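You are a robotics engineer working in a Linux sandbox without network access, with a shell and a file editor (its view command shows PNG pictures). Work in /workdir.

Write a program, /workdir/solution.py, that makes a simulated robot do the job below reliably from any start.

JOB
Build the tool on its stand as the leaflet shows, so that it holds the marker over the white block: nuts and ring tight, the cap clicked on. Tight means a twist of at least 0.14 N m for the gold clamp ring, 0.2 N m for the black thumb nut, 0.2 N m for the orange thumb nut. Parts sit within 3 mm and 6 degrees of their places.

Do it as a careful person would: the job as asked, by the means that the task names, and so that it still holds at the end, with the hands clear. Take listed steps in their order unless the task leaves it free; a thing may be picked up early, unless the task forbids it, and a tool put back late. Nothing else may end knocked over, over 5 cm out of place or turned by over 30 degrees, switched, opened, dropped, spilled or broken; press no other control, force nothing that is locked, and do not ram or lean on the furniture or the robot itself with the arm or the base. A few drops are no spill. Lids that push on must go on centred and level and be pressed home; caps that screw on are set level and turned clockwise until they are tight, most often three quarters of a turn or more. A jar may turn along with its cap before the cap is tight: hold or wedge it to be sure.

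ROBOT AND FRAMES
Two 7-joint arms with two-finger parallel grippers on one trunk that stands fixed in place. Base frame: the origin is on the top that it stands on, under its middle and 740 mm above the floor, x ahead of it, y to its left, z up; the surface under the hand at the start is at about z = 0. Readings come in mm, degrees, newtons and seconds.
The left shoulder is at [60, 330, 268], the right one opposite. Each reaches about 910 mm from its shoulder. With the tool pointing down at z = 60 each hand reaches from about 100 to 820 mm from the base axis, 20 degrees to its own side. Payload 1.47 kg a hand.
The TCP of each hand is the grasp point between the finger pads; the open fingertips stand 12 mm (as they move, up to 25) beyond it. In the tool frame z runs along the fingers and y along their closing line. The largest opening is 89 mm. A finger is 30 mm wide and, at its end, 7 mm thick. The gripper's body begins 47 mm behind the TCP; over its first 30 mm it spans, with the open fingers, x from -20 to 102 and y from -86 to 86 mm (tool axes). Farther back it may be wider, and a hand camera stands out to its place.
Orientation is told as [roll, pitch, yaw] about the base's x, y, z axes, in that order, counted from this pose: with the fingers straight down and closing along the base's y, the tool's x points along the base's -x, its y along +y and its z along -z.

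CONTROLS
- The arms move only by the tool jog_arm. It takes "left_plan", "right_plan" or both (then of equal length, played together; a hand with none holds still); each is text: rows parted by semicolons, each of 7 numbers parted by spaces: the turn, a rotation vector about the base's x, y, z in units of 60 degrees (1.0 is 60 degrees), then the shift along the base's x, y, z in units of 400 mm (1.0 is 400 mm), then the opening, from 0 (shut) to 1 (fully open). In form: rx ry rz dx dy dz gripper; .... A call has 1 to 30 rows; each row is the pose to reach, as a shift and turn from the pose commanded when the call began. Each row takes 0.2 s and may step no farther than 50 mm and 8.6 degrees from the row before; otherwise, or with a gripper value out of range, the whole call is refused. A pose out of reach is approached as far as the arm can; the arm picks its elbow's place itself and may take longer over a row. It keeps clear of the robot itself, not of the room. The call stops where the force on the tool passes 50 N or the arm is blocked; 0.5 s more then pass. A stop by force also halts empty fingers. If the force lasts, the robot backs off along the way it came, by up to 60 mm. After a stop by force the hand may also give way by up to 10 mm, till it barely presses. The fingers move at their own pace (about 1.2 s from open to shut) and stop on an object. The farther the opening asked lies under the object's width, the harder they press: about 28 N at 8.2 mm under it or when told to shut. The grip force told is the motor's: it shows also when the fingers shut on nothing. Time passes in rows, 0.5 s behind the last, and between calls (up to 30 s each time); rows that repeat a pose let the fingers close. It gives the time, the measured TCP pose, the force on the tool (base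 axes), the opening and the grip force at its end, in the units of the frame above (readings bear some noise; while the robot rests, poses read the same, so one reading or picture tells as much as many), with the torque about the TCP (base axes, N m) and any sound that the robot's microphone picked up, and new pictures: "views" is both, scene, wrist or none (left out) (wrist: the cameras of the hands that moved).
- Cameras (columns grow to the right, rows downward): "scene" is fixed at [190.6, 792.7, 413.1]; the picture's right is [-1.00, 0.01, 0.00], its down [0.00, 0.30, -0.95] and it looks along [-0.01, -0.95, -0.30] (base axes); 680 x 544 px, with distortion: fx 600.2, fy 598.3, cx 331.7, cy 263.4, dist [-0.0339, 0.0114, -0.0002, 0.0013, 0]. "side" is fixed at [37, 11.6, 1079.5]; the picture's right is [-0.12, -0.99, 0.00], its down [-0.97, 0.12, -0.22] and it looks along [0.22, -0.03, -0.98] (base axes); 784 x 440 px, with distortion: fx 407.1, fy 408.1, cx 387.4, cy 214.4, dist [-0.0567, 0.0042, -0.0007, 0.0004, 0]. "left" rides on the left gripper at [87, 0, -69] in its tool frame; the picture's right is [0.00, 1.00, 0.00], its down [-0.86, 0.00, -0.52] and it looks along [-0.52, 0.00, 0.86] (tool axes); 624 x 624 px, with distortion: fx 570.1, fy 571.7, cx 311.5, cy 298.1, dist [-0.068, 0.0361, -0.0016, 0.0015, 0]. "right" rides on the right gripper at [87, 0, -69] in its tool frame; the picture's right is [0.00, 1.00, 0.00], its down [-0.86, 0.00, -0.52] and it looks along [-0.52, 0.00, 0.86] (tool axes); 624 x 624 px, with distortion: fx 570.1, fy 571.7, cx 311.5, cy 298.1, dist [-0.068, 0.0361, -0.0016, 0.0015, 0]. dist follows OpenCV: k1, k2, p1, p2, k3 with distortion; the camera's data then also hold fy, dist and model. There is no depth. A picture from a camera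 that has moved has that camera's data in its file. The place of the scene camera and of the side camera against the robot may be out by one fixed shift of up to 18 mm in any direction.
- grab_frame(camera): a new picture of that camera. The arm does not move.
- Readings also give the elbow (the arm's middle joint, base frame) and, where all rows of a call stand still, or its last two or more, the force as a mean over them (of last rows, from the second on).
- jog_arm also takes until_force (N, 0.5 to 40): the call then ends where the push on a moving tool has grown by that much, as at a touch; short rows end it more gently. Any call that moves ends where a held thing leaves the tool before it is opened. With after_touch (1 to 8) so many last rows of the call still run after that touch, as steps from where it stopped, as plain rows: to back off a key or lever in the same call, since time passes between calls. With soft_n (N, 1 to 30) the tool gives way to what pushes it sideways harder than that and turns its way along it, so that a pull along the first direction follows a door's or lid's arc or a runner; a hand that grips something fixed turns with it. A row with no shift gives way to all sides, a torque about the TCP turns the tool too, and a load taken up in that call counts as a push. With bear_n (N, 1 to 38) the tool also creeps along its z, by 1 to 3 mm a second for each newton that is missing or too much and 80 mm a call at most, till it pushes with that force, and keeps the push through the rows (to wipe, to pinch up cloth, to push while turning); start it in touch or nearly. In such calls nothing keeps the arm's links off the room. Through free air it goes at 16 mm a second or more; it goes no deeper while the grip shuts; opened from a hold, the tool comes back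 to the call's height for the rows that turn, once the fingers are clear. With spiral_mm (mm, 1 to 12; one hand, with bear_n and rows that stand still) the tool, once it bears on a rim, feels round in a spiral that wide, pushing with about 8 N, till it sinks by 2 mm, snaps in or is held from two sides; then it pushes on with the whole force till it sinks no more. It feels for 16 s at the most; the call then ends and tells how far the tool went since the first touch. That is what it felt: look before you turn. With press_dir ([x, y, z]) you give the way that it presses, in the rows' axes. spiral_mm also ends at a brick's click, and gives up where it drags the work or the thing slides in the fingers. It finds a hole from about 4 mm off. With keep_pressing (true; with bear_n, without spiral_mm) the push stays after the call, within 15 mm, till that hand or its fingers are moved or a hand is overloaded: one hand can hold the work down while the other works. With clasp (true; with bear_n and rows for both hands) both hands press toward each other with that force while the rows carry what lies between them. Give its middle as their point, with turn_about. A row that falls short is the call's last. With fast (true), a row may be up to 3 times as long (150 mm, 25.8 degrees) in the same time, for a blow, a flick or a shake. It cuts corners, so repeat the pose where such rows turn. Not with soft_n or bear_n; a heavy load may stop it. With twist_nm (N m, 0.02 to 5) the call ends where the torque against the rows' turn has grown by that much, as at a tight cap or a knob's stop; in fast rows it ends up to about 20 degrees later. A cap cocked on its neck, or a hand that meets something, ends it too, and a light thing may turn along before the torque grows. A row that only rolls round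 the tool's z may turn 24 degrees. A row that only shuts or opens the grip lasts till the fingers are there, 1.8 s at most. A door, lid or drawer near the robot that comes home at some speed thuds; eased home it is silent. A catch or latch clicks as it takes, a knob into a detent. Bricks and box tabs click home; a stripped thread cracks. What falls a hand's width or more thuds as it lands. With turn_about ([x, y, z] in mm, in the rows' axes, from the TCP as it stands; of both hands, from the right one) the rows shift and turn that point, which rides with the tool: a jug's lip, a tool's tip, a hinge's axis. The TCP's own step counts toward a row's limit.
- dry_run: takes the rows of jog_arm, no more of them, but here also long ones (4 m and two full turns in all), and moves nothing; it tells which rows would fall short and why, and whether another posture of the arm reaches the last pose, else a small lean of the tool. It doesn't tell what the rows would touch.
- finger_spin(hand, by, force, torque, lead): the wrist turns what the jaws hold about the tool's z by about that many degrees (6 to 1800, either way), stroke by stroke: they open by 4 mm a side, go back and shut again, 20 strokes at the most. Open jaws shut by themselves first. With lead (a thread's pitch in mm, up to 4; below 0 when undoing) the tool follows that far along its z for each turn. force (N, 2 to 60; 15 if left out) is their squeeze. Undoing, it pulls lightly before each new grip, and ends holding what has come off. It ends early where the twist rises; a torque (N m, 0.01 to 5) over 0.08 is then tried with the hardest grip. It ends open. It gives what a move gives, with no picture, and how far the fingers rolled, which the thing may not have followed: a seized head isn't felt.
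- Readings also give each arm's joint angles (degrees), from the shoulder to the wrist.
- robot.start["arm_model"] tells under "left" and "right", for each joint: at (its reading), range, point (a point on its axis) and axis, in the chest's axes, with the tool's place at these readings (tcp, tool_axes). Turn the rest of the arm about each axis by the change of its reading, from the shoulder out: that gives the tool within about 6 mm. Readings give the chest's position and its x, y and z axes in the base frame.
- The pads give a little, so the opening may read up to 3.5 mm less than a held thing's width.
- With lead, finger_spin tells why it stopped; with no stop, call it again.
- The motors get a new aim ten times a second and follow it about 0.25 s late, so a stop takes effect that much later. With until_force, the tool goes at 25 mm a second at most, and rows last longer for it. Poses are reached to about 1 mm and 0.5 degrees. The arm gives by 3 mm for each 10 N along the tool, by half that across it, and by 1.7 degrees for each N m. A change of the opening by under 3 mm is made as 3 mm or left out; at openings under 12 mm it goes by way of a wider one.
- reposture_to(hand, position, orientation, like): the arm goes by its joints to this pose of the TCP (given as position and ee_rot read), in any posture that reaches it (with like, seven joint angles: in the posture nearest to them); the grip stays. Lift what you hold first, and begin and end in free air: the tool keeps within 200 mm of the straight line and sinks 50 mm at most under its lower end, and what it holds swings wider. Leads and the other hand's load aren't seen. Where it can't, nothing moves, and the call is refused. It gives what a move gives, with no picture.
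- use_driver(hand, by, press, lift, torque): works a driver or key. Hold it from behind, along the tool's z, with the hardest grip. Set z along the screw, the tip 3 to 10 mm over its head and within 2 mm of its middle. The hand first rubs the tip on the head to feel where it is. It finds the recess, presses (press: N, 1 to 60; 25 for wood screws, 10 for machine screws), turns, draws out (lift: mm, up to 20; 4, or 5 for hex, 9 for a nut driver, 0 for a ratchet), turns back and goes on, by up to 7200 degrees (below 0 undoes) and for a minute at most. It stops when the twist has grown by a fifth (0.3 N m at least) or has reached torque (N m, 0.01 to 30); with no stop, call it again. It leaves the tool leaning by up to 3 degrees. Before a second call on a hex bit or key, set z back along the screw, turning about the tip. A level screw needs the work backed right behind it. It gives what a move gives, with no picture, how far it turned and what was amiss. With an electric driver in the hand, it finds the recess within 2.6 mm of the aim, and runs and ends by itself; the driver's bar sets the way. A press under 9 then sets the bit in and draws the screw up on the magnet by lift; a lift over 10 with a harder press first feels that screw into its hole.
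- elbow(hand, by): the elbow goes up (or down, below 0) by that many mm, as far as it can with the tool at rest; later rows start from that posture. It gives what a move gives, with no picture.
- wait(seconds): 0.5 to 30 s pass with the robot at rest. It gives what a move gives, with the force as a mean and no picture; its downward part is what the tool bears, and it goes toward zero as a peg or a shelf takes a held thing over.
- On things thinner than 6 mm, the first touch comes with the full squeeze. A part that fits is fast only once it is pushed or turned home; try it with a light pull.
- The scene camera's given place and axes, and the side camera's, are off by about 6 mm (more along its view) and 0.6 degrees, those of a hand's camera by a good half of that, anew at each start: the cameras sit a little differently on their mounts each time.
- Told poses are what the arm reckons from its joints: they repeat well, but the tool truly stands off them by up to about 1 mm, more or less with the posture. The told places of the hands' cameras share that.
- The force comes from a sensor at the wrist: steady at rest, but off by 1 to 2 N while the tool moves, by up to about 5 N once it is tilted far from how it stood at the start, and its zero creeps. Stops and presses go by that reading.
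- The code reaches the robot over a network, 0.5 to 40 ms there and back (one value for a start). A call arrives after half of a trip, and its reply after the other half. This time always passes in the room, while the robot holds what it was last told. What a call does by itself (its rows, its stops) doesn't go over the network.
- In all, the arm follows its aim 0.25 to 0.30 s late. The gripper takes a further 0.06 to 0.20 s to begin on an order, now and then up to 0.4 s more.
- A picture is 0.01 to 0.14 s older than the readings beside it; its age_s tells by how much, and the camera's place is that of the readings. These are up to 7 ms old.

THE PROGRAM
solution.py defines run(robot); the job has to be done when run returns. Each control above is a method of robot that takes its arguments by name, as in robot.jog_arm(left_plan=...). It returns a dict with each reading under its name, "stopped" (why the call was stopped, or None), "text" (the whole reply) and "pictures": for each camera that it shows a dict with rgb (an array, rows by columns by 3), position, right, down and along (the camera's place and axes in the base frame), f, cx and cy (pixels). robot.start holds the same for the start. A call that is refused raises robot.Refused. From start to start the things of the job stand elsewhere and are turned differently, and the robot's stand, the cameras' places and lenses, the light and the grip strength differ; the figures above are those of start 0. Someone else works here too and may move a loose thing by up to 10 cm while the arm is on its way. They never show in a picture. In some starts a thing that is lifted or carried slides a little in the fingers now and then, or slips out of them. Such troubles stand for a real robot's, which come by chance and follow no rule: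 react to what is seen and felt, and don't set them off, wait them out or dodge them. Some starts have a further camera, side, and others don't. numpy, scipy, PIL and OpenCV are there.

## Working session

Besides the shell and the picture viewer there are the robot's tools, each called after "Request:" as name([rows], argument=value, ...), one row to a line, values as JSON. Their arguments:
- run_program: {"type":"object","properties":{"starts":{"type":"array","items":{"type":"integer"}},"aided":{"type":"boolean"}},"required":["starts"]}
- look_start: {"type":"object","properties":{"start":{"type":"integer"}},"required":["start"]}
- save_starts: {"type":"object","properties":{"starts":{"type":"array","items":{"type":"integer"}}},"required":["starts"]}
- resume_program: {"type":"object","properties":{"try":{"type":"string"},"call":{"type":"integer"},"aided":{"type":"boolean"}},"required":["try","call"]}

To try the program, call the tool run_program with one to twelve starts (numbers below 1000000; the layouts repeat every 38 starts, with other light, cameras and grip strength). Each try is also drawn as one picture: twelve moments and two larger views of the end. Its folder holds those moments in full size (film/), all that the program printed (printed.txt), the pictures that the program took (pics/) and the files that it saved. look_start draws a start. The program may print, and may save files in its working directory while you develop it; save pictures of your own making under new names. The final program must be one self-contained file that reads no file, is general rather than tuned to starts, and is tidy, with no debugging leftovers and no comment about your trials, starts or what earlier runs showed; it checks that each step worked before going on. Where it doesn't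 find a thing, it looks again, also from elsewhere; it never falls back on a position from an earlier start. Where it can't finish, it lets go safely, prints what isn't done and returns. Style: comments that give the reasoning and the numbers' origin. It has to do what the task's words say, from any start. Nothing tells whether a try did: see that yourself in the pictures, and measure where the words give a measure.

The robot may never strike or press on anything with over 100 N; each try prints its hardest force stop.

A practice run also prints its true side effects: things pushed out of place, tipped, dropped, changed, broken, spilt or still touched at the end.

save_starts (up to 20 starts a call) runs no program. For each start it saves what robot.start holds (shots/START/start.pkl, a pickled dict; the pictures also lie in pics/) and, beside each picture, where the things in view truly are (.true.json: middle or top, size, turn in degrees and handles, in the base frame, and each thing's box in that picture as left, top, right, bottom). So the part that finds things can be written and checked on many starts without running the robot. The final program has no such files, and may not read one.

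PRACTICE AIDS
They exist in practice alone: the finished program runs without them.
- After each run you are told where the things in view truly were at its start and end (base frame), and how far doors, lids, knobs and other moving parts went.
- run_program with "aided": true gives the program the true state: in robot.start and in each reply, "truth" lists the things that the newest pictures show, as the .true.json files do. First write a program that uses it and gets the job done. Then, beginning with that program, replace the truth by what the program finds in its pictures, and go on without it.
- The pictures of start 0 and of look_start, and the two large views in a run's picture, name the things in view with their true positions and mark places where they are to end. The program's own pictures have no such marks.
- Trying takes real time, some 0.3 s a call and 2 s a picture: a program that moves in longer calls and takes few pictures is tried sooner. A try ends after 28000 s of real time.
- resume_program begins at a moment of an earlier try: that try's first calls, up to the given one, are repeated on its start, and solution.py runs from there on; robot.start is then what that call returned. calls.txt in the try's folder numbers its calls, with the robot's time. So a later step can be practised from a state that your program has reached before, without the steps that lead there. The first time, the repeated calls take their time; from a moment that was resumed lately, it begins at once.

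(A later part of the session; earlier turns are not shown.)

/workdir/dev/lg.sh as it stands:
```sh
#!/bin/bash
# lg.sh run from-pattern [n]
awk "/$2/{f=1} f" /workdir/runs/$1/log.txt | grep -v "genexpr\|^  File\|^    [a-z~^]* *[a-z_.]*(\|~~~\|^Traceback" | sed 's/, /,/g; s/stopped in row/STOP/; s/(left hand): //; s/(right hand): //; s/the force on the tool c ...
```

```bash
cd /workdir; W=220 dev/lg.sh 030_start3 "install ring" 150 | grep -v "look " | awk 'NR<22 || NR>58'
```

```text
 > install ring
  #1114 t1708/29 rep r 1  [364.2,-307.6,205.5] [0.1,0.2,135.2] F [-0.6,0.3,-0.5] M [-0.07,-0.08,0.0] w 28.1 26.3
  #1115 t1710/32 rep r 1  [291.0,-61.7,264.6] [0.2,-0.2,-89.1] F [-0.3,0.7,-0.4] M [-0.12,-0.03,0.02] w 28.1 26.5
    fit measure_hold ring sup 0.76 d [-0.06 -0.01  0.04] [-0.01 -0.11  0.01]
    fit measure_work stand sup 0.79 d [ 1.03 -0.2  -0.  ] [ 0.01  0.01 -0.27]
    fit measure_work carriage sup 0.86 d [-0.19  0.24 -0.  ] [ 0.   -0.   -0.05]
 > lower ring
  #1117 t1712/36 jog r 5  [291.8,-62.2,235.1] [0.1,-0.3,-59.5] F [-0.5,0.6,-0.2] M [-0.12,-0.05,0.01] w 28.1 25.8
  #1118 t1716/43 jog r 24 {'until_force': 6} [291.8,-61.4,201.2] [0.1,-0.3,-59.5] F [-0.7,0.4,0.7] M [-0.13,-0.07,0.0] w 28.1 26.2 STOP 15 force
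    fit measure_hold ring sup 0.65 d [-0.04  0.05  0.03] [-0.06  0.02  0.02]
  #1120 t1734/92 jog r 2 {'bear_n': 8,'spiral_mm': 2.5} [290.3,-60.1,173.0] [-0.1,-0.6,-60.1] F [-0.9,0.2,1.4] M [-0.11,-0.03,0.01] w 28.1 26.2 the right tool went since the first touch: [-2.0,1.3,-27.9] STOP 2 it sank a
  #1121 t1742/114 jog r 2 {'bear_n': 8,'spiral_mm': 3} [286.6,-60.4,167.7] [0.4,-0.8,-59.8] F [-0.9,0.4,0.7] M [-0.15,-0.05,0.02] w 27.4 25.4 the right tool went since the first touch: [-3.7,-0.5,-4.9] STOP 2 it sank and
  #1122 t1744/119 jog r 5 {'bear_n': 5} [288.0,-60.0,167.9] [0.6,0.0,-119.7] F [-0.1,-2.8,6.3] M [-0.1,0.01,0.03] w 27.4 25.5
  #1123 t1745/123 jog r 4  [286.9,-59.7,169.3] [0.8,-0.2,-119.5] F [0.9,3.8,-4.2] M [-0.12,-0.04,-0.01] w 27.4 26.2
  #1124 t1746/127 jog r 2  [286.9,-60.1,168.2] [0.7,0.1,-119.5] F [0.2,3.1,-0.4] M [-0.05,-0.08,0.03] w 27.4 25.8
  #1125 t1747/129 jog r 2  [286.9,-60.1,168.2] [0.7,0.1,-120.0] F [-0.5,0.6,-0.3] M [-0.11,-0.07,0.01] w 35.7 0.0
  #1126 t1749/130 jog r 6  [287.0,-60.8,285.2] [1.0,0.0,-119.9] F [-0.8,0.5,-0.6] M [-0.09,-0.11,0.0] w 35.7 0.0
 > tighten ring
  #1127 t1751/132 rep r 1  [291.4,-61.2,264.5] [0.1,0.1,-89.1] F [-0.5,0.6,-0.2] M [-0.11,-0.06,0.01] w 35.7 0.0
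    fit measure_work stand sup 0.56 d [-0.58  0.28 -0.  ] [0.   0.01 0.21]
    fit measure_work carriage sup 0.13 d [-0.33 -0.03 -0.  ] [-0.    0.   -0.09]
  #1166 t1842/407 jog r 2  [289.3,-61.0,168.1] [0.1,-0.1,-61.3] F [-1.1,0.9,-0.3] M [-0.07,-0.03,0.03] w 27.7 26.1
  #1167 t1843/410 jog r 2  [289.5,-61.2,168.1] [0.1,-0.1,-64.5] F [-0.6,0.3,-0.2] M [-0.1,-0.08,-0.01] w 27.4 26.0
  #1168 t1844/413 jog r 2  [289.0,-60.8,168.1] [-0.2,-0.1,-67.1] F [-3.0,0.1,0.6] M [-0.05,0.01,0.13] w 27.4 25.4
  #1169 t1845/416 jog r 2  [288.6,-60.8,168.0] [-0.4,0.0,-70.1] F [-3.8,0.2,0.8] M [-0.05,0.0,0.19] w 27.0 25.6
  #1170 t1846/420 jog r 2  [288.1,-60.8,167.9] [-0.4,-0.2,-73.1] F [-4.0,0.0,0.9] M [-0.04,-0.03,0.2] w 27.0 26.4
  #1171 t1847/424 jog r 2  [288.1,-60.8,167.9] [-0.4,-0.2,-76.1] F [-3.9,-1.2,1.1] M [-0.11,-0.05,0.21] w 27.4 25.9
  #1172 t1848/428 jog r 2  [287.9,-61.0,167.8] [-0.3,-0.1,-78.9] F [-4.4,-2.0,1.7] M [-0.16,0.07,0.23] w 27.4 25.8
  #1173 t1850/431 jog r 2  [287.9,-61.1,167.8] [-0.3,-0.1,-78.8] F [-0.5,0.5,-0.2] M [-0.09,-0.06,0.0] w 35.7 0.1
  #1174 t1851/433 jog r 6  [289.2,-60.5,284.4] [-0.3,-0.1,-79.3] F [-0.4,0.4,-0.5] M [-0.08,-0.05,0.0] w 35.7 0.0
 > check ring
    fit measure_work stand sup 0.61 d [-0.02  0.08 -0.  ] [ 0.    0.   -0.13]
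    fit measure_work carriage sup 0.38 d [-1.41  0.13 -0.  ] [ 0.   -0.   -0.34]
    fit sits ring sup 0.66 d [-0.76  0.09  1.44] [-1.34 -2.4  -0.07]
 > true_up carriage ring
  #1176 t1853/436 rep r 1  [289.4,-61.2,264.2] [0.1,-0.2,-89.4] F [-0.3,0.5,-0.2] M [-0.1,-0.03,0.01] w 35.7 0.1
    fit measure_work stand sup 0.58 d [ 0.33 -0.08  0.  ] [ 0.   -0.   -0.37]
    fit measure_work carriage sup 0.67 d [-0.34 -0.17 -0.  ] [-0.    0.   -0.13]
  #1178 t1854/438 jog r 3  [287.7,-61.2,193.1] [0.1,-0.2,-89.8] F [-0.4,0.5,-0.4] M [-0.09,-0.05,0.01] w 35.7 0.0
  #1179 t1856/440 jog r 7 {'until_force': 8} [288.2,-61.4,168.1] [0.1,-0.3,-89.9] F [-0.6,0.4,-0.1] M [-0.07,-0.08,0.0] w 35.7 0.1
  #1180 t1857/443 jog r 2  [288.2,-61.4,168.1] [0.1,-0.3,-89.9] F [-0.4,0.2,0.0] M [-0.06,-0.07,0.0] w 28.1 26.1
  #1181 t1859/446 jog r 3  [289.2,-61.4,167.9] [-0.1,-0.3,-89.5] F [-4.2,0.2,0.9] M [-0.07,0.0,0.16] w 28.1 26.6
  #1182 t1860/448 jog r 2  [291.1,-61.9,167.9] [0.0,0.2,-90.0] F [-0.5,0.4,-0.4] M [-0.07,-0.07,0.0] w 35.3 0.1
  #1183 t1862/450 jog r 5  [290.4,-61.8,264.1] [0.1,-0.1,-90.0] F [-0.5,0.5,-0.5] M [-0.09,-0.05,-0.01] w 35.3 0.1
  #1184 t1863/452 rep r 1  [288.2,-61.4,264.0] [0.1,-0.1,-90.0] F [-0.1,0.4,-0.5] M [-0.08,0.0,0.0] w 35.3 0.0
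    fit measure_work stand sup 0.58 d [-0.39  0.01 -0.  ] [0.   0.01 0.54]
    fit measure_work carriage sup 0.55 d [ 1.18 -0.09  0.  ] [-0.    0.    0.38]
  #1186 t1864/454 jog r 2  [288.4,-61.4,264.0] [0.1,-0.1,-90.0] F [-0.2,0.5,-0.5] M [-0.08,0.0,-0.01] w 35.3 0.1
STEP 16 cap at call 1186
  PLAN cap cost 0.8 (0.4s) right pick 0.2 pitch 0 graze False open 31 thing [444.4 -281.0 20.0 y-89.9 t0.0] spot None
  #1187 t1865/455 jog r 2  [288.4,-61.5,263.9] [0.1,-0.1,-90.0] F [-0.1,0.6,-0.5] M [-0.1,0.0,0.0] w 31.2 0.1
  #1188 t1867/457 rep r 1  [445.1,-281.8,184.1] [0.0,0.0,-90.1] F [-0.5,0.5,-0.4] M [-0.11,-0.05,0.0] w 31.2 0.1
    fit relocate rack sup 0.97 d [ 0.19  0.01 -0.  ] [ 0.    0.   -0.04]
    fit relocate cap sup 0.54 d [-0.32 -0.11  0.  ] [ 0.21 -0.09  0.  ]
  #1190 t1868/459 jog r 4  [444.6,-281.4,98.0] [0.0,0.3,-90.0] F [-0.5,0.4,-0.3] M [-0.08,-0.06,0.01] w 31.2 0.1
  #1191 t1871/461 jog r 8 {'until_force': 8} [444.2,-281.2,68.9] [0.0,0.3,-90.0] F [-0.4,0.4,-0.3] M [-0.07,-0.05,0.0] w 31.2 0.1
  #1192 t1872/463 jog r 2  [444.2,-281.2,68.8] [0.0,0.3,-90.0] F [-0.4,0.4,-0.1] M [-0.08,-0.05,0.0] w 15.2 25.8
    fit take cap sup 0.57 d [0.19 0.16 0.  ] [ 0.   -0.   -0.03]
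    fit take cap sup 0.60 d [ 0.01  0.02 -0.  ] [-0.18  0.04  0.  ]
  #1194 t1874/467 jog r 6  [444.3,-281.5,184.5] [0.0,0.3,-90.0] F [-0.5,0.4,-0.5] M [-0.08,-0.07,0.0] w 15.2 26.2
 > install cap
  #1195 t1876/470 rep r 1  [289.8,-60.8,293.0] [-0.1,0.1,-89.4] F [-0.1,0.4,-0.3] M [-0.07,-0.01,0.01] w 15.2 25.4
    fit measure_hold cap sup 0.59 d [-0.35 -0.09  0.01] [ 0.03 -0.67  0.01]
    fit measure_work stand sup 0.73 d [ 0.24  0.24 -0.  ] [ 0.    0.01 -0.01]
    fit measure_work marker sup 0.80 d [ 0.15 -0.25  0.  ] [ 0.  0. -0.]
 > lower cap
  #1197 t1877/473 jog r 2  [289.9,-61.9,262.4] [-0.2,0.7,-89.2] F [-0.5,0.4,-0.3] M [-0.08,-0.05,0.0] w 15.2 26.1
  #1198 t1880/483 jog r 15 {'until_force': 6} [290.8,-61.6,230.8] [-0.1,0.6,-89.2] F [-0.8,-0.7,2.3] M [-0.09,-0.07,0.0] w 15.2 25.7
  #1199 t1882/486 jog r 2  [290.9,-61.9,229.7] [-0.2,0.6,-89.2] F [-0.5,0.2,-0.1] M [-0.05,-0.06,0.01] w 23.2 0.0
  #1200 t1883/489 jog r 5  [290.7,-61.7,312.4] [-0.1,0.6,-89.2] F [-0.4,0.4,-0.4] M [-0.07,-0.05,0.0] w 23.2 0.1
 > press_home cap
  #1201 t1885/491 jog r 2  [290.7,-61.7,312.4] [-0.2,0.6,-89.2] F [-0.5,0.2,-0.4] M [-0.05,-0.07,0.0] w 0.0 20.3
  #1202 t1886/492 rep r 1  [290.8,-61.6,316.6] [-0.2,0.1,-89.2] F [-0.3,0.5,-0.4] M [-0.09,-0.02,-0.01] w 0.0 20.6
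    fit measure_work stand sup 0.78 d [ 0.01 -0.1  -0.  ] [ 0.    0.01 -0.06]
    fit measure_work marker sup 1.00 d [-0.05  0.02 -0.  ] [-0. -0. -0.]
  #1204 t1889/496 jog r 11 {'until_force': 5} [291.0,-61.0,266.4] [-0.2,0.1,-89.2] F [-0.4,0.3,0.0] M [-0.06,-0.05,0.0] w 0.0 19.8
  #1205 t1892/502 jog r 18 {'until_force': 4} [291.1,-61.6,255.0] [-0.2,0.1,-89.2] F [-0.5,0.1,0.6] M [-0.07,-0.06,0.0] w 0.0 20.1 STOP 15 force
  #1206 t1895/508 jog r 8 {'bear_n': 20} [292.6,-60.6,253.2] [0.4,0.4,-89.3] F [-1.5,-3.9,20.1] M [-0.29,-0.02,0.0] w 0.0 20.1 heard: snap
  #1207 t1896/511 jog r 4  [290.2,-61.5,315.8] [0.0,-0.1,-89.2] F [-0.3,0.4,-0.3] M [-0.08,-0.04,0.0] w 0.0 19.8
PRINT built
left [2.03 0.09 0.69] [-0.07  0.11 -0.02]
  #1208 t1898/514 rep r 1  [366.1,-428.2,391.4] [0.2,0.2,-142.1] F [-0.5,0.5,-0.4] M [-0.09,-0.05,0.0] w 0.0 19.5
  #1209 t1900/516 rep r 1  [82.9,-598.8,460.6] [-0.1,0.1,165.1] F [-0.2,0.2,-0.4] M [-0.05,-0.01,-0.01] w 0.0 19.9
right [ 0.97 -0.49  4.16] [ 0.12  0.11 -0.42]
```

View /workdir/runs/030_start3/film.png

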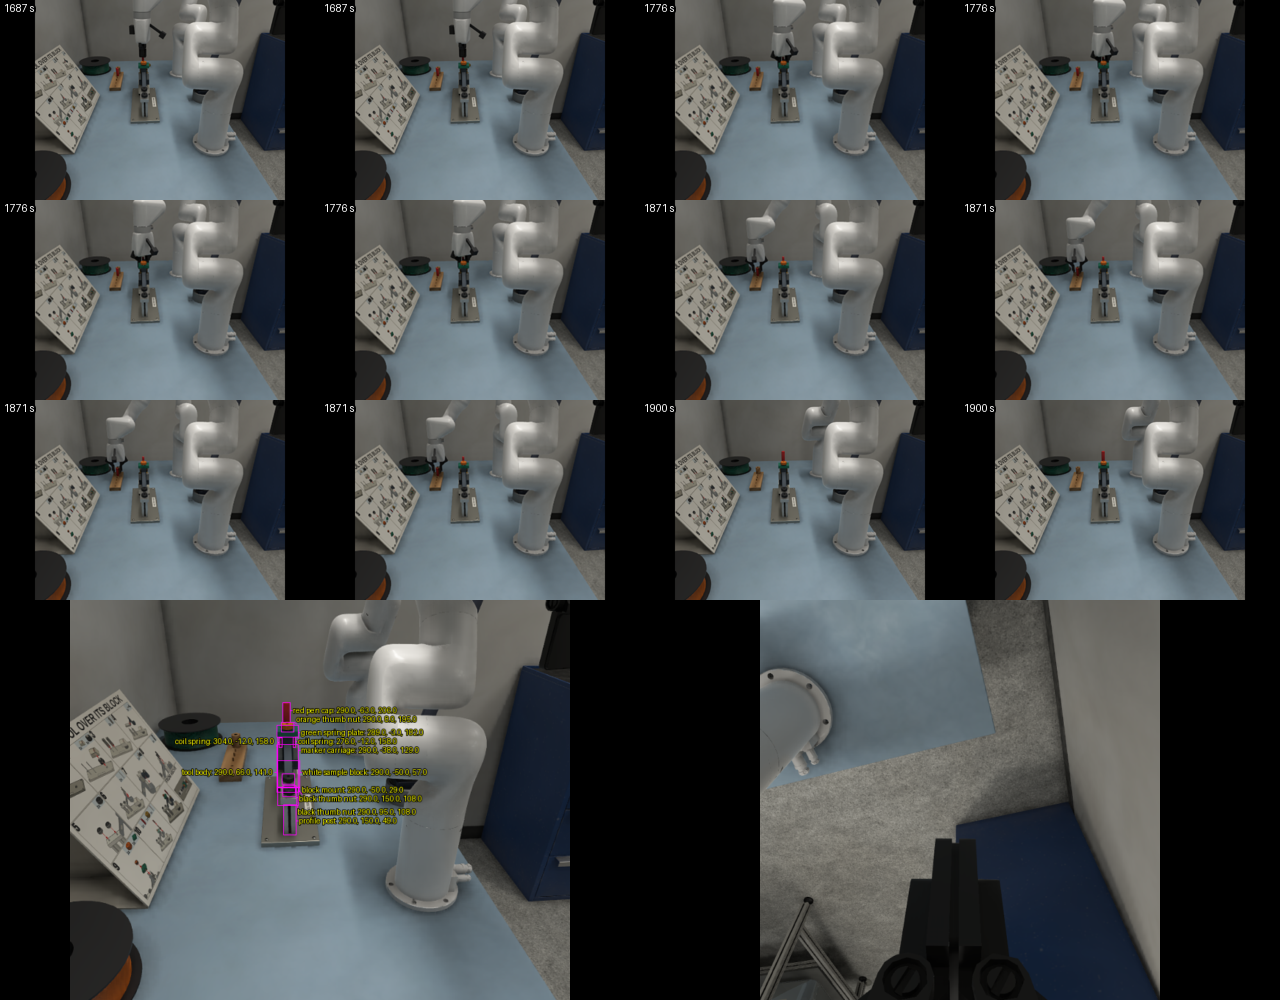

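```bash
cd /workdir; ls; wc -l src/*; ls dev; cat src/a_head.py src/b_shapes.py
```

```text
dev
pics
runs
shots
solution.py
src
src_v1
start0
view
   131 src/a_head.py
   354 src/b_shapes.py
   356 src/c_vision.py
   168 src/c_wander.py
   106 src/d_arm.py
   375 src/e_hand.py
   221 src/f_survey.py
   124 src/f_tfind.py
   212 src/g_plan.py
   364 src/h_job.py
   134 src/i_run.py
  2545 total
ba.py
base.py
build.sh
dims.npy
dims.py
dims_v1.npy
drops.py
e1.py
e10.py
e2.py
e3.py
e4.py
e5.py
e6.py
e7.py
e8.py
e9.py
edit.py
fake.py
fing.py
grip.py
hooks.py
leaf.py
lg.sh
lib.py
mk.py
mont.py
r1.py
room.py
s1.py
sf.py
show.py
sv.py
sv2.py
t1.py
t10.py
t11.py
t12.py
t13.py
t14.py
t15.py
t16.py
t2.py
t3.py
t4.py
t5.py
t6.py
t7.py
t8.py
t9.py
tri.py
vis0.py
"""Build the marker tool on its test stand, in the leaflet's order.

The hand cameras find every part by fitting a wire model of it to the edges in
their pictures. Each part is picked from above, measured again in the fingers,
set on its place with a watch on the force, and then checked in a picture.

Units are mm, degrees and newtons. A pose is a 4 x 4 matrix. The sizes of the
parts, the gripper and the furniture were measured in close hand-camera
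pictures taken from several sides.
"""
import collections
import functools
import itertools

import cv2
import numpy as np
from numpy.linalg import inv as inverse
from scipy import fft
from scipy.spatial import ConvexHull, cKDTree
from scipy.spatial.transform import Rotation


class Trouble(Exception):
    """A move or a check went wrong; the step may be tried again."""


class Blocked(Trouble):
    """The arm could not go the chosen way; another way may do."""


# ---------------------------------------------------------------- geometry

def pose(x=0.0, y=0.0, z=0.0, yaw=0.0, pitch=0.0, roll=0.0):
    T = np.eye(4)
    T[:3, :3] = Rotation.from_euler("xyz", [roll, pitch, yaw], degrees=True).as_matrix()
    T[:3, 3] = x, y, z
    return T


def carry(T, points):
    return np.asarray(points, float) @ T[:3, :3].T + T[:3, 3]


def shifted(T, x=0.0, y=0.0, z=0.0):
    """T moved along the base's axes."""
    out = T.copy()
    out[:3, 3] += x, y, z
    return out


def twisted(T, twist, centre):
    """T turned about a point by twist[3:] (a rotation vector in radians) and moved by twist[:3]."""
    step = np.eye(4)
    step[:3, :3] = Rotation.from_rotvec(twist[3:]).as_matrix()
    step[:3, 3] = centre - step[:3, :3] @ centre + twist[:3]
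    return step @ T


def turned(T, yaw, centre):
    """T turned about the upright through a point."""
    return twisted(T, np.array([0, 0, 0, 0, 0, np.radians(yaw)]), np.asarray(centre, float))


def turn_between(A, B):
    """The rotation vector (degrees, base axes) that takes A's axes to B's."""
    return Rotation.from_matrix(B[:3, :3] @ A[:3, :3].T).as_rotvec(degrees=True)


def yaw_of(T):
    return np.degrees(np.arctan2(T[1, 0], T[0, 0]))


def tilt_of(T):
    return np.degrees(np.arccos(np.clip(T[2, 2], -1, 1)))


def alike(A, B, distance, angle):
    return norm(A[:3, 3] - B[:3, 3]) < distance and norm(turn_between(A, B)) < angle


def wrap(angle, period=360.0):
    return (angle + period / 2) % period - period / 2


def norm(v):
    return np.linalg.norm(v, axis=-1)


def rectangle(x0, x1, y0, y1, z):
    return np.array([(x0, y0, z), (x1, y0, z), (x1, y1, z), (x0, y1, z)], float)


def hoop(r, z, count=16):
    a = np.arange(count) * 2 * np.pi / count
    return np.c_[r * np.cos(a), r * np.sin(a), np.full(count, z)]


def skin_of(corners, gap):
    """Points all over the convex hull of some corners, about a gap apart."""
    points = []
    for triangle in corners[ConvexHull(corners).simplices]:
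        count = int(norm(triangle - np.roll(triangle, 1, 0)).max() / gap) + 1
        i, j = np.triu_indices(count + 1)
        points.append(np.c_[i, j - i, count - j] / count @ triangle)
    points = np.concatenate(points)
    return np.r_[corners, points[np.unique((points / gap).round(), axis=0, return_index=True)[1]]]


def faces_of(corners):
    """The planes (outward normal, offset) of the convex hull of some points."""
    return np.unique(ConvexHull(corners).equations.round(4), axis=0)


def blocked(solids, points, eye, slack=0.3):
    """Which points are hidden from the eye by convex solids, each shrunk by the slack."""
    hidden = np.zeros(len(points), bool)
    for faces in solids:
        height = points @ faces[:, :3].T + faces[:, 3] + slack
        rate = (eye - points) @ faces[:, :3].T
        at = -height / np.where(rate == 0, 1e-9, rate)
        hidden |= np.where(rate >= 0, at, 1).min(1) > np.where(rate < 0, at, 0).max(1).clip(0)
    return hidden


DOWN = pose(pitch=180)      # the tool's axes with the fingers straight down


def tool_pose(point, yaw, pitch=0.0):
    """Fingers down at a point; yaw is the way the hand's camera faces."""
    return pose(*point, yaw=yaw, pitch=pitch) @ DOWN


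# ---------------------------------------------------------------- wire models

class Shape:
    """A rigid thing in its own frame: points along its edges, and convex solids that hide them.

    Every point has a tangent and a weight. A point with a radius lies on a
    cylinder's axis and stands for the cylinder's outline, wherever the eye is.
    """

    def __init__(self, gap=1.5):
        self.gap = gap
        self.rows = np.zeros((0, 8))
        self.corners = []

    def line(self, a, b, weight=1.0, radius=0.0):
        a, b = np.array(a, float), np.array(b, float)
        count = max(2, round(norm(b - a) / self.gap))
        rows = np.tile(np.r_[a, (b - a) / norm(b - a), radius, weight], (count, 1))
        rows[:, :3] += np.outer(np.arange(1, count + 1) / (count + 1), b - a)
        self.rows = np.r_[self.rows, rows]

    def loop(self, points, weight=1.0):
        for a, b in zip(points, np.roll(points, -1, 0)):
            self.line(a, b, weight)

    def circle(self, x, y, z, r, weight=1.0):
        a = np.linspace(0, 2 * np.pi, max(24, round(2 * np.pi * r / self.gap)), endpoint=False)
        zero = 0 * a
        self.rows = np.r_[self.rows, np.c_[x + r * np.cos(a), y + r * np.sin(a), z + zero,
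                                           -np.sin(a), np.cos(a), zero, zero, weight + zero]]

    def box(self, x0, x1, y0, y1, z0, z1, foot=0.3):
        """The foot counts less, as the shadow on the table blurs it."""
        low, high = rectangle(x0, x1, y0, y1, z0), rectangle(x0, x1, y0, y1, z1)
        self.loop(low, foot)
        self.loop(high)
        for a, b in zip(low, high):
            self.line(a, b)
        self.corners.append(np.r_[low, high])

    def cylinder(self, x, y, r, z0, z1, top=1.0, foot=0.3, side=1.0):
        for sign in (-1, 1):
            self.line((x, y, z0), (x, y, z1), side, sign * r)
        self.circle(x, y, z0, r, foot)
        self.circle(x, y, z1, r, top)
        self.corners.append(np.r_[hoop(r, z0), hoop(r, z1)] + (x, y, 0))

    def pin(self, x, y, r, z0, z1):
        """A stud or rod: its end tapers over 2.5 mm to half its width."""
        self.cylinder(x, y, r, z0, z1 - 2.5, top=0, foot=0)
        self.circle(x, y, z1, r / 2, 0.3)

    def edges(self):
        return self.rows[self.rows[:, 7] > 0]

    def solids(self):
        return [faces_of(c) for c in self.corners]

    def skins(self):
        return [skin_of(c, 2.5 * self.gap) for c in self.corners]

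    def skin(self):
        return np.concatenate(self.skins)

    def bounds(self):
        """The box round each solid, as its lowest and highest corner."""
        return np.array([(c.min(0), c.max(0)) for c in self.corners])

    def middle(self):
        return (self.bounds.min((0, 1)) + self.bounds.max((0, 1))) / 2

    def radius(self):
        return norm(self.skin - self.middle).max()

    def outline(self, eye):
        """The edge points as they appear from an eye given in the shape's frame."""
        point, tangent, radius = self.edges[:, :3], self.edges[:, 3:6], self.edges[:, 6]
        across = eye - point
        across -= tangent * (across * tangent).sum(1)[:, None]
        distance = np.maximum(norm(across), np.abs(radius) + 1)
        across /= distance[:, None]
        sine = np.abs(radius) / distance
        return (point + (radius * np.sqrt(1 - sine ** 2))[:, None] * np.cross(tangent, across)
                + (np.abs(radius) * sine)[:, None] * across)


STUDS = (-115.0, -60.0)     # along the stand, whose x runs from the studs to the peg
STUD_TOP = 107.0
PEG = 85.0
PLATE_TOP = 12.0


def stand_shape():
    s = Shape(2.5)
    s.box(-154.3, 154.3, -59.2, 59.2, 0, PLATE_TOP, foot=0)
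    s.loop(rectangle(-45, 45, -53, -37, PLATE_TOP + 0.2), 1.5)       # the label
    s.loop(rectangle(-42, 42, -47, -43, PLATE_TOP + 0.2), 0)         # its print
    for x, y in itertools.product((-144, 144), (-49, 49)):
        s.circle(x, y, PLATE_TOP + 0.5, 4.5, 0.3)                   # the screws
    for x in STUDS:
        s.cylinder(x, 0, 2.7, PLATE_TOP, 92, top=0, foot=0, side=0.5)
        s.pin(x, 0, 2.9, 92, STUD_TOP)
    s.box(PEG - 8, PEG + 8, -6, 6, PLATE_TOP, 18)
    return s


def rack_shape():
    s = Shape(2.5)
    s.box(-115, 115, -29.9, 29.9, 0, 20, foot=0)
    s.cylinder(90, 0, 13.9, 20, 60)                                  # the marker's cup
    for x in (-95, -55):
        s.circle(x, 0, 20, 3.3, 0)                                   # the rods' holes
    for x in (-20, 15, 50):
        s.cylinder(x, 0, 2.5, 20, 28, top=0, foot=0, side=0)         # the pegs
    return s


def easel_shape():
    """The leaflet, 428 mm wide, leans back at 60 degrees on a foot 190 mm deep."""
    s = Shape(4)
    sheet = np.array([(0, -214, 3), (0, 214, 3), (150, 214, 265), (150, -214, 265)], float)
    s.loop(sheet)
    s.corners.append(np.r_[sheet, sheet + (0, 0, 5), rectangle(0, 190, -214, 214, 0)])
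    return s


def trunk_shape():
    """The robot's fixed parts: the camera mast, which leans back, and a column under each shoulder."""
    s = Shape(3)
    s.cylinder(0, 0, 48, 0, 100)
    s.box(-118, 76, -27, 27, 100, 124)
    s.corners.append(np.r_[hoop(20, 124), hoop(20, 900) - (215, 0, 0)])
    for y in (-330, 330):
        s.cylinder(60, y, 64, 0, 14)
        s.cylinder(60, y, 49, 14, 315)
    return s


CORNERS = ((313, -470), (313, 467))     # from the stand's middle, in the base's axes


def corner_shape():
    """The room in a back corner of the bench where a spool may be kept."""
    s = Shape(4)
    s.cylinder(0, 0, 106, 0, 72)
    return s


def walls_shape():
    """From the stand's middle, in the base's axes: the back wall is 460 mm on, the side wall 915 mm right."""
    s = Shape(12)
    s.box(445, 446, -900, 900, 0, 800)
    s.box(-700, 445, -901, -900, 0, 800)
    return s


def mount_shape():
    s = Shape()
    s.cylinder(0, 0, 27.8, 0, 9.9, top=0.5, foot=0.5)
    s.cylinder(0, 0, 24.5, 20, 24.3, foot=0)
    s.box(-11.05, 11.05, -8.05, 8.05, 24.3, 33.2, foot=0.5)          # the key for the block
    return s


def block_shape():
    """Its ends slope, and its top is a wave across the width; two stripes lie near the +x end."""
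    s = Shape(2)
    profile = [(-27, 30.2), (-20, 32.2), (-13.5, 35.2), (-7, 38.2), (0, 40.2), (7, 40.2),
               (13.5, 38.9), (20, 37.5), (27, 37)]
    ends = [np.array([(sign * (45 - 0.255 * z), y, z) for y, z in [(-27, 0)] + profile + [(27, 0)]])
            for sign in (-1, 1)]
    for end in ends:
        for k in range(len(end) - 1):
            s.line(end[k], end[k + 1], 1.0 if k in (0, len(end) - 2) else 0.3)
        s.line(end[0], end[-1], 0.6)
    for k in (0, 1, -2, -1):
        s.line(ends[0][k], ends[1][k], 0.6 if k in (0, -1) else 1.0)
    s.corners.append(np.concatenate([end[[0, 1, 6, -2, -1]] for end in ends]))
    return s


def post_shape():
    """A 25 mm profile with a slot in each face and a bore."""
    s = Shape(1.2)
    for quarter, y in itertools.product(range(4), (-1, 1)):
        T = pose(yaw=90 * quarter)
        for a, b, weight in (((12.45, 3 * y, 75), (12.45, 11.4 * y, 75), 1),
                             ((12.45, 3 * y, 0), (12.45, 11.4 * y, 0), 0.3),
                             ((7.15, 0, 75), (7.15, 2.6 * y, 75), 1),
                             ((7.15, 2.9 * y, 75), (10.2, 5.6 * y, 75), 1),
                             ((12.45, 3 * y, 0), (12.45, 3 * y, 75), 0.25),
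                             ((12.45, 11.4 * y, 0), (12.45, 11.4 * y, 75), 0.25)):
            s.line(*carry(T, [a, b]), weight)
    s.circle(0, 0, 75, 3.15)
    s.corners.append(np.r_[rectangle(-12.45, 12.45, -11.4, 11.4, 0), rectangle(-11.4, 11.4, -12.45, 12.45, 0),
                           rectangle(-12.45, 12.45, -11.4, 11.4, 75), rectangle(-11.4, 11.4, -12.45, 12.45, 75)])
    return s


BAR_HOLES = (-84.6, -29.6)  # along the body, whose x runs from the bar to the foot
ROD_HOLE = (78.4, 14.0)
COLUMN_STUD = 57.4


def body_shape():
    s = Shape(2)
    s.box(-101.4, -10.9, -16.85, 16.85, 0, 13.8)                     # bar
    s.box(64.3, 101.3, -23.9, 23.9, 0, 23.8)                         # foot
    s.box(50.6, 64.3, -11.4, 11.4, 0, 88.8)                          # column
    s.pin(COLUMN_STUD, 0, 2.95, 88.8, 108)
    for x in BAR_HOLES:
        s.circle(x, 0, 13.8, 3.3)
    for y in (-1, 1):
        s.circle(ROD_HOLE[0], y * ROD_HOLE[1], 23.8, 3.1)
        s.line((-10.9, 8.85 * y, 14.9), (50.6, 8.85 * y, 69.4))      # strut
        s.line((0, 8.85 * y, 1.9), (50.6, 8.85 * y, 46.7))
    s.corners.append(np.array([(x, y, z) for y in (-8.85, 8.85)
                               for x, z in ((-10.9, 0), (-10.9, 14.9), (50.6, 69.4), (50.6, 46.7), (-2, 0))]))
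    return s


def nut_shape():
    s = Shape(1.2)
    s.cylinder(0, 0, 12.9, 5, 14.3, foot=0.15)
    s.circle(0, 0, 15, 3.2, 1.5)
    s.cylinder(0, 0, 7, 0, 5, top=0, foot=1, side=0.5)               # the steel hub
    s.circle(0, 0, 0, 3.2, 1.5)
    return s


def ring_shape():
    s = Shape(1.2)
    s.cylinder(0, 0, 13.4, 0.5, 14, top=0, foot=0.15, side=0.5)
    s.circle(0, 0, 15.2, 13.0)
    s.circle(0, 0, 15.2, 6.2, 1.5)
    s.circle(0, 0, 0, 9.7, 1.5)                                      # the thread's mouth
    return s


CARRIAGE_HOLES = -25.7
HOLDER = 23.3


def carriage_shape():
    s = Shape()
    s.box(-36.5, -13.9, -23.85, 23.85, 0, 29.7)                      # sliding block
    s.box(-13.9, 14, -8.8, 8.8, 0, 25.5)                             # arm
    s.cylinder(HOLDER, 0, 13, 0, 29.9)
    s.cylinder(HOLDER, 0, 9.45, 29.9, 36)                            # the thread for the ring
    s.circle(HOLDER, 0, 36, 7.05)
    for y in (-1, 1):
        s.circle(CARRIAGE_HOLES, y * ROD_HOLE[1], 29.7, 3.3)
    return s


def plate_shape():
    s = Shape()
    s.box(-22, 22, -24, 24, 0, 11.9)
    for x, y in ((-11, 0), (10, -14), (10, 14)):
        s.circle(x, y, 11.9, 3.35)
    return s


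def rod_shape():
    s = Shape()
    s.cylinder(0, 0, 3, 2, 93, top=0, foot=0)
    for z in (0.5, 94.5):
        s.circle(0, 0, z, 2, 0.3)
    return s


def spring_shape():
    s = Shape()
    s.cylinder(0, 0, 5.2, 0, 34, top=0.5, foot=0.5)
    return s


def marker_shape():
    """From the tip up: nib, cone, barrel with its collar, and the red end that takes the cap."""
    s = Shape()
    s.cylinder(0, 0, 2.3, 0, 7, top=0.3, foot=0.3)
    s.cylinder(0, 0, 3.3, 7, 15, top=0, foot=0)
    s.cylinder(0, 0, 5.2, 15, 37, top=0, foot=0.5)
    for z, r in ((26, 5.2), (30, 5.2), (63.5, 6), (65, 6)):          # red bands
        s.circle(0, 0, z, r)
    s.cylinder(0, 0, 6.55, 37, 40, top=0.5, foot=0.5)
    s.cylinder(0, 0, 6, 40, 97, top=0.3, foot=0)
    s.cylinder(0, 0, 5.1, 97.3, 120.5, top=0, foot=1)
    s.circle(0, 0, 121.4, 4.7)
    return s


def cap_shape():
    s = Shape()
    s.cylinder(0, 0, 7.3, 0, 47.5, top=0, foot=1)
    s.circle(0, 0, 0, 5.4, 1.5)                                      # its mouth
    s.circle(0, 0, 49, 6.4)
    return s


SHAPES = {"stand": stand_shape(), "rack": rack_shape(), "easel": easel_shape(), "corner": corner_shape(),
          "trunk": trunk_shape(), "walls": walls_shape(), "mount": mount_shape(),
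          "block": block_shape(), "post": post_shape(), "body": body_shape(), "black nut": nut_shape(),
          "orange nut": nut_shape(), "ring": ring_shape(), "carriage": carriage_shape(),
          "plate": plate_shape(), "rod": rod_shape(), "spring": spring_shape(), "marker": marker_shape(),
          "cap": cap_shape()}

FULL_OPENING = 88.8


def fingertip(opening):
    """How far the tips stand beyond the TCP: each finger swings on a 55 mm link."""
    return np.sqrt(55 ** 2 - (opening / 2 - 9) ** 2) - 30


def open_fingers_shape():
    """The outline of the fully open fingers against the table, in the tool frame."""
    s = Shape(0.6)
    for y in (-1, 1):
        s.line((-15.55, 44.9 * y, -12), (-15.55, 44.9 * y, 9))       # the pad's far edge
        s.line((-12, 44.9 * y, 11.95), (12, 44.9 * y, 11.95))        # the pad's end
        s.line((15, 46.4 * y, 11.03), (15, 50.4 * y, 11.03), 3)      # the finger's end
        s.line((15, 52.06 * y, 6), (15, 52.06 * y, 11))              # its outer edge
    s.middle = np.zeros(3)
    return s


OPEN_FINGERS = open_fingers_shape()


def hand_boxes(opening):
    """Boxes (lowest and highest corner, tool frame) round the gripper; the first two are the pads."""
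    half, tip = opening / 2, fingertip(opening)
    finger = [((-15.5, half, tip - 41), (15.5, half + 6.5, tip)),
              ((-10, half + 6.5, tip - 41), (10, half + 14, tip - 7)),
              ((-15, min(half + 2, 30), -47), (15, half + 22, tip - 39)),
              ((-9, half + 10, -75), (9, 54 + 0.39 * opening, tip - 56))]
    boxes = []
    for low, high in finger:
        boxes += [(low, high), ((low[0], -high[1], low[2]), (high[0], -low[1], high[2]))]
    return np.array(boxes + [((-22, -53, -80), (31, 53, -47)),       # palm
                             ((-38, -53, -230), (38, 53, -80)),      # housing and flange
                             ((-57, -18, -121), (-30, 18, -81)),     # box on the far side
                             ((38, -8, -128), (80, 8, -85)),         # stalk
                             ((73, -16, -101), (112, 16, -64))], float)      # camera
```

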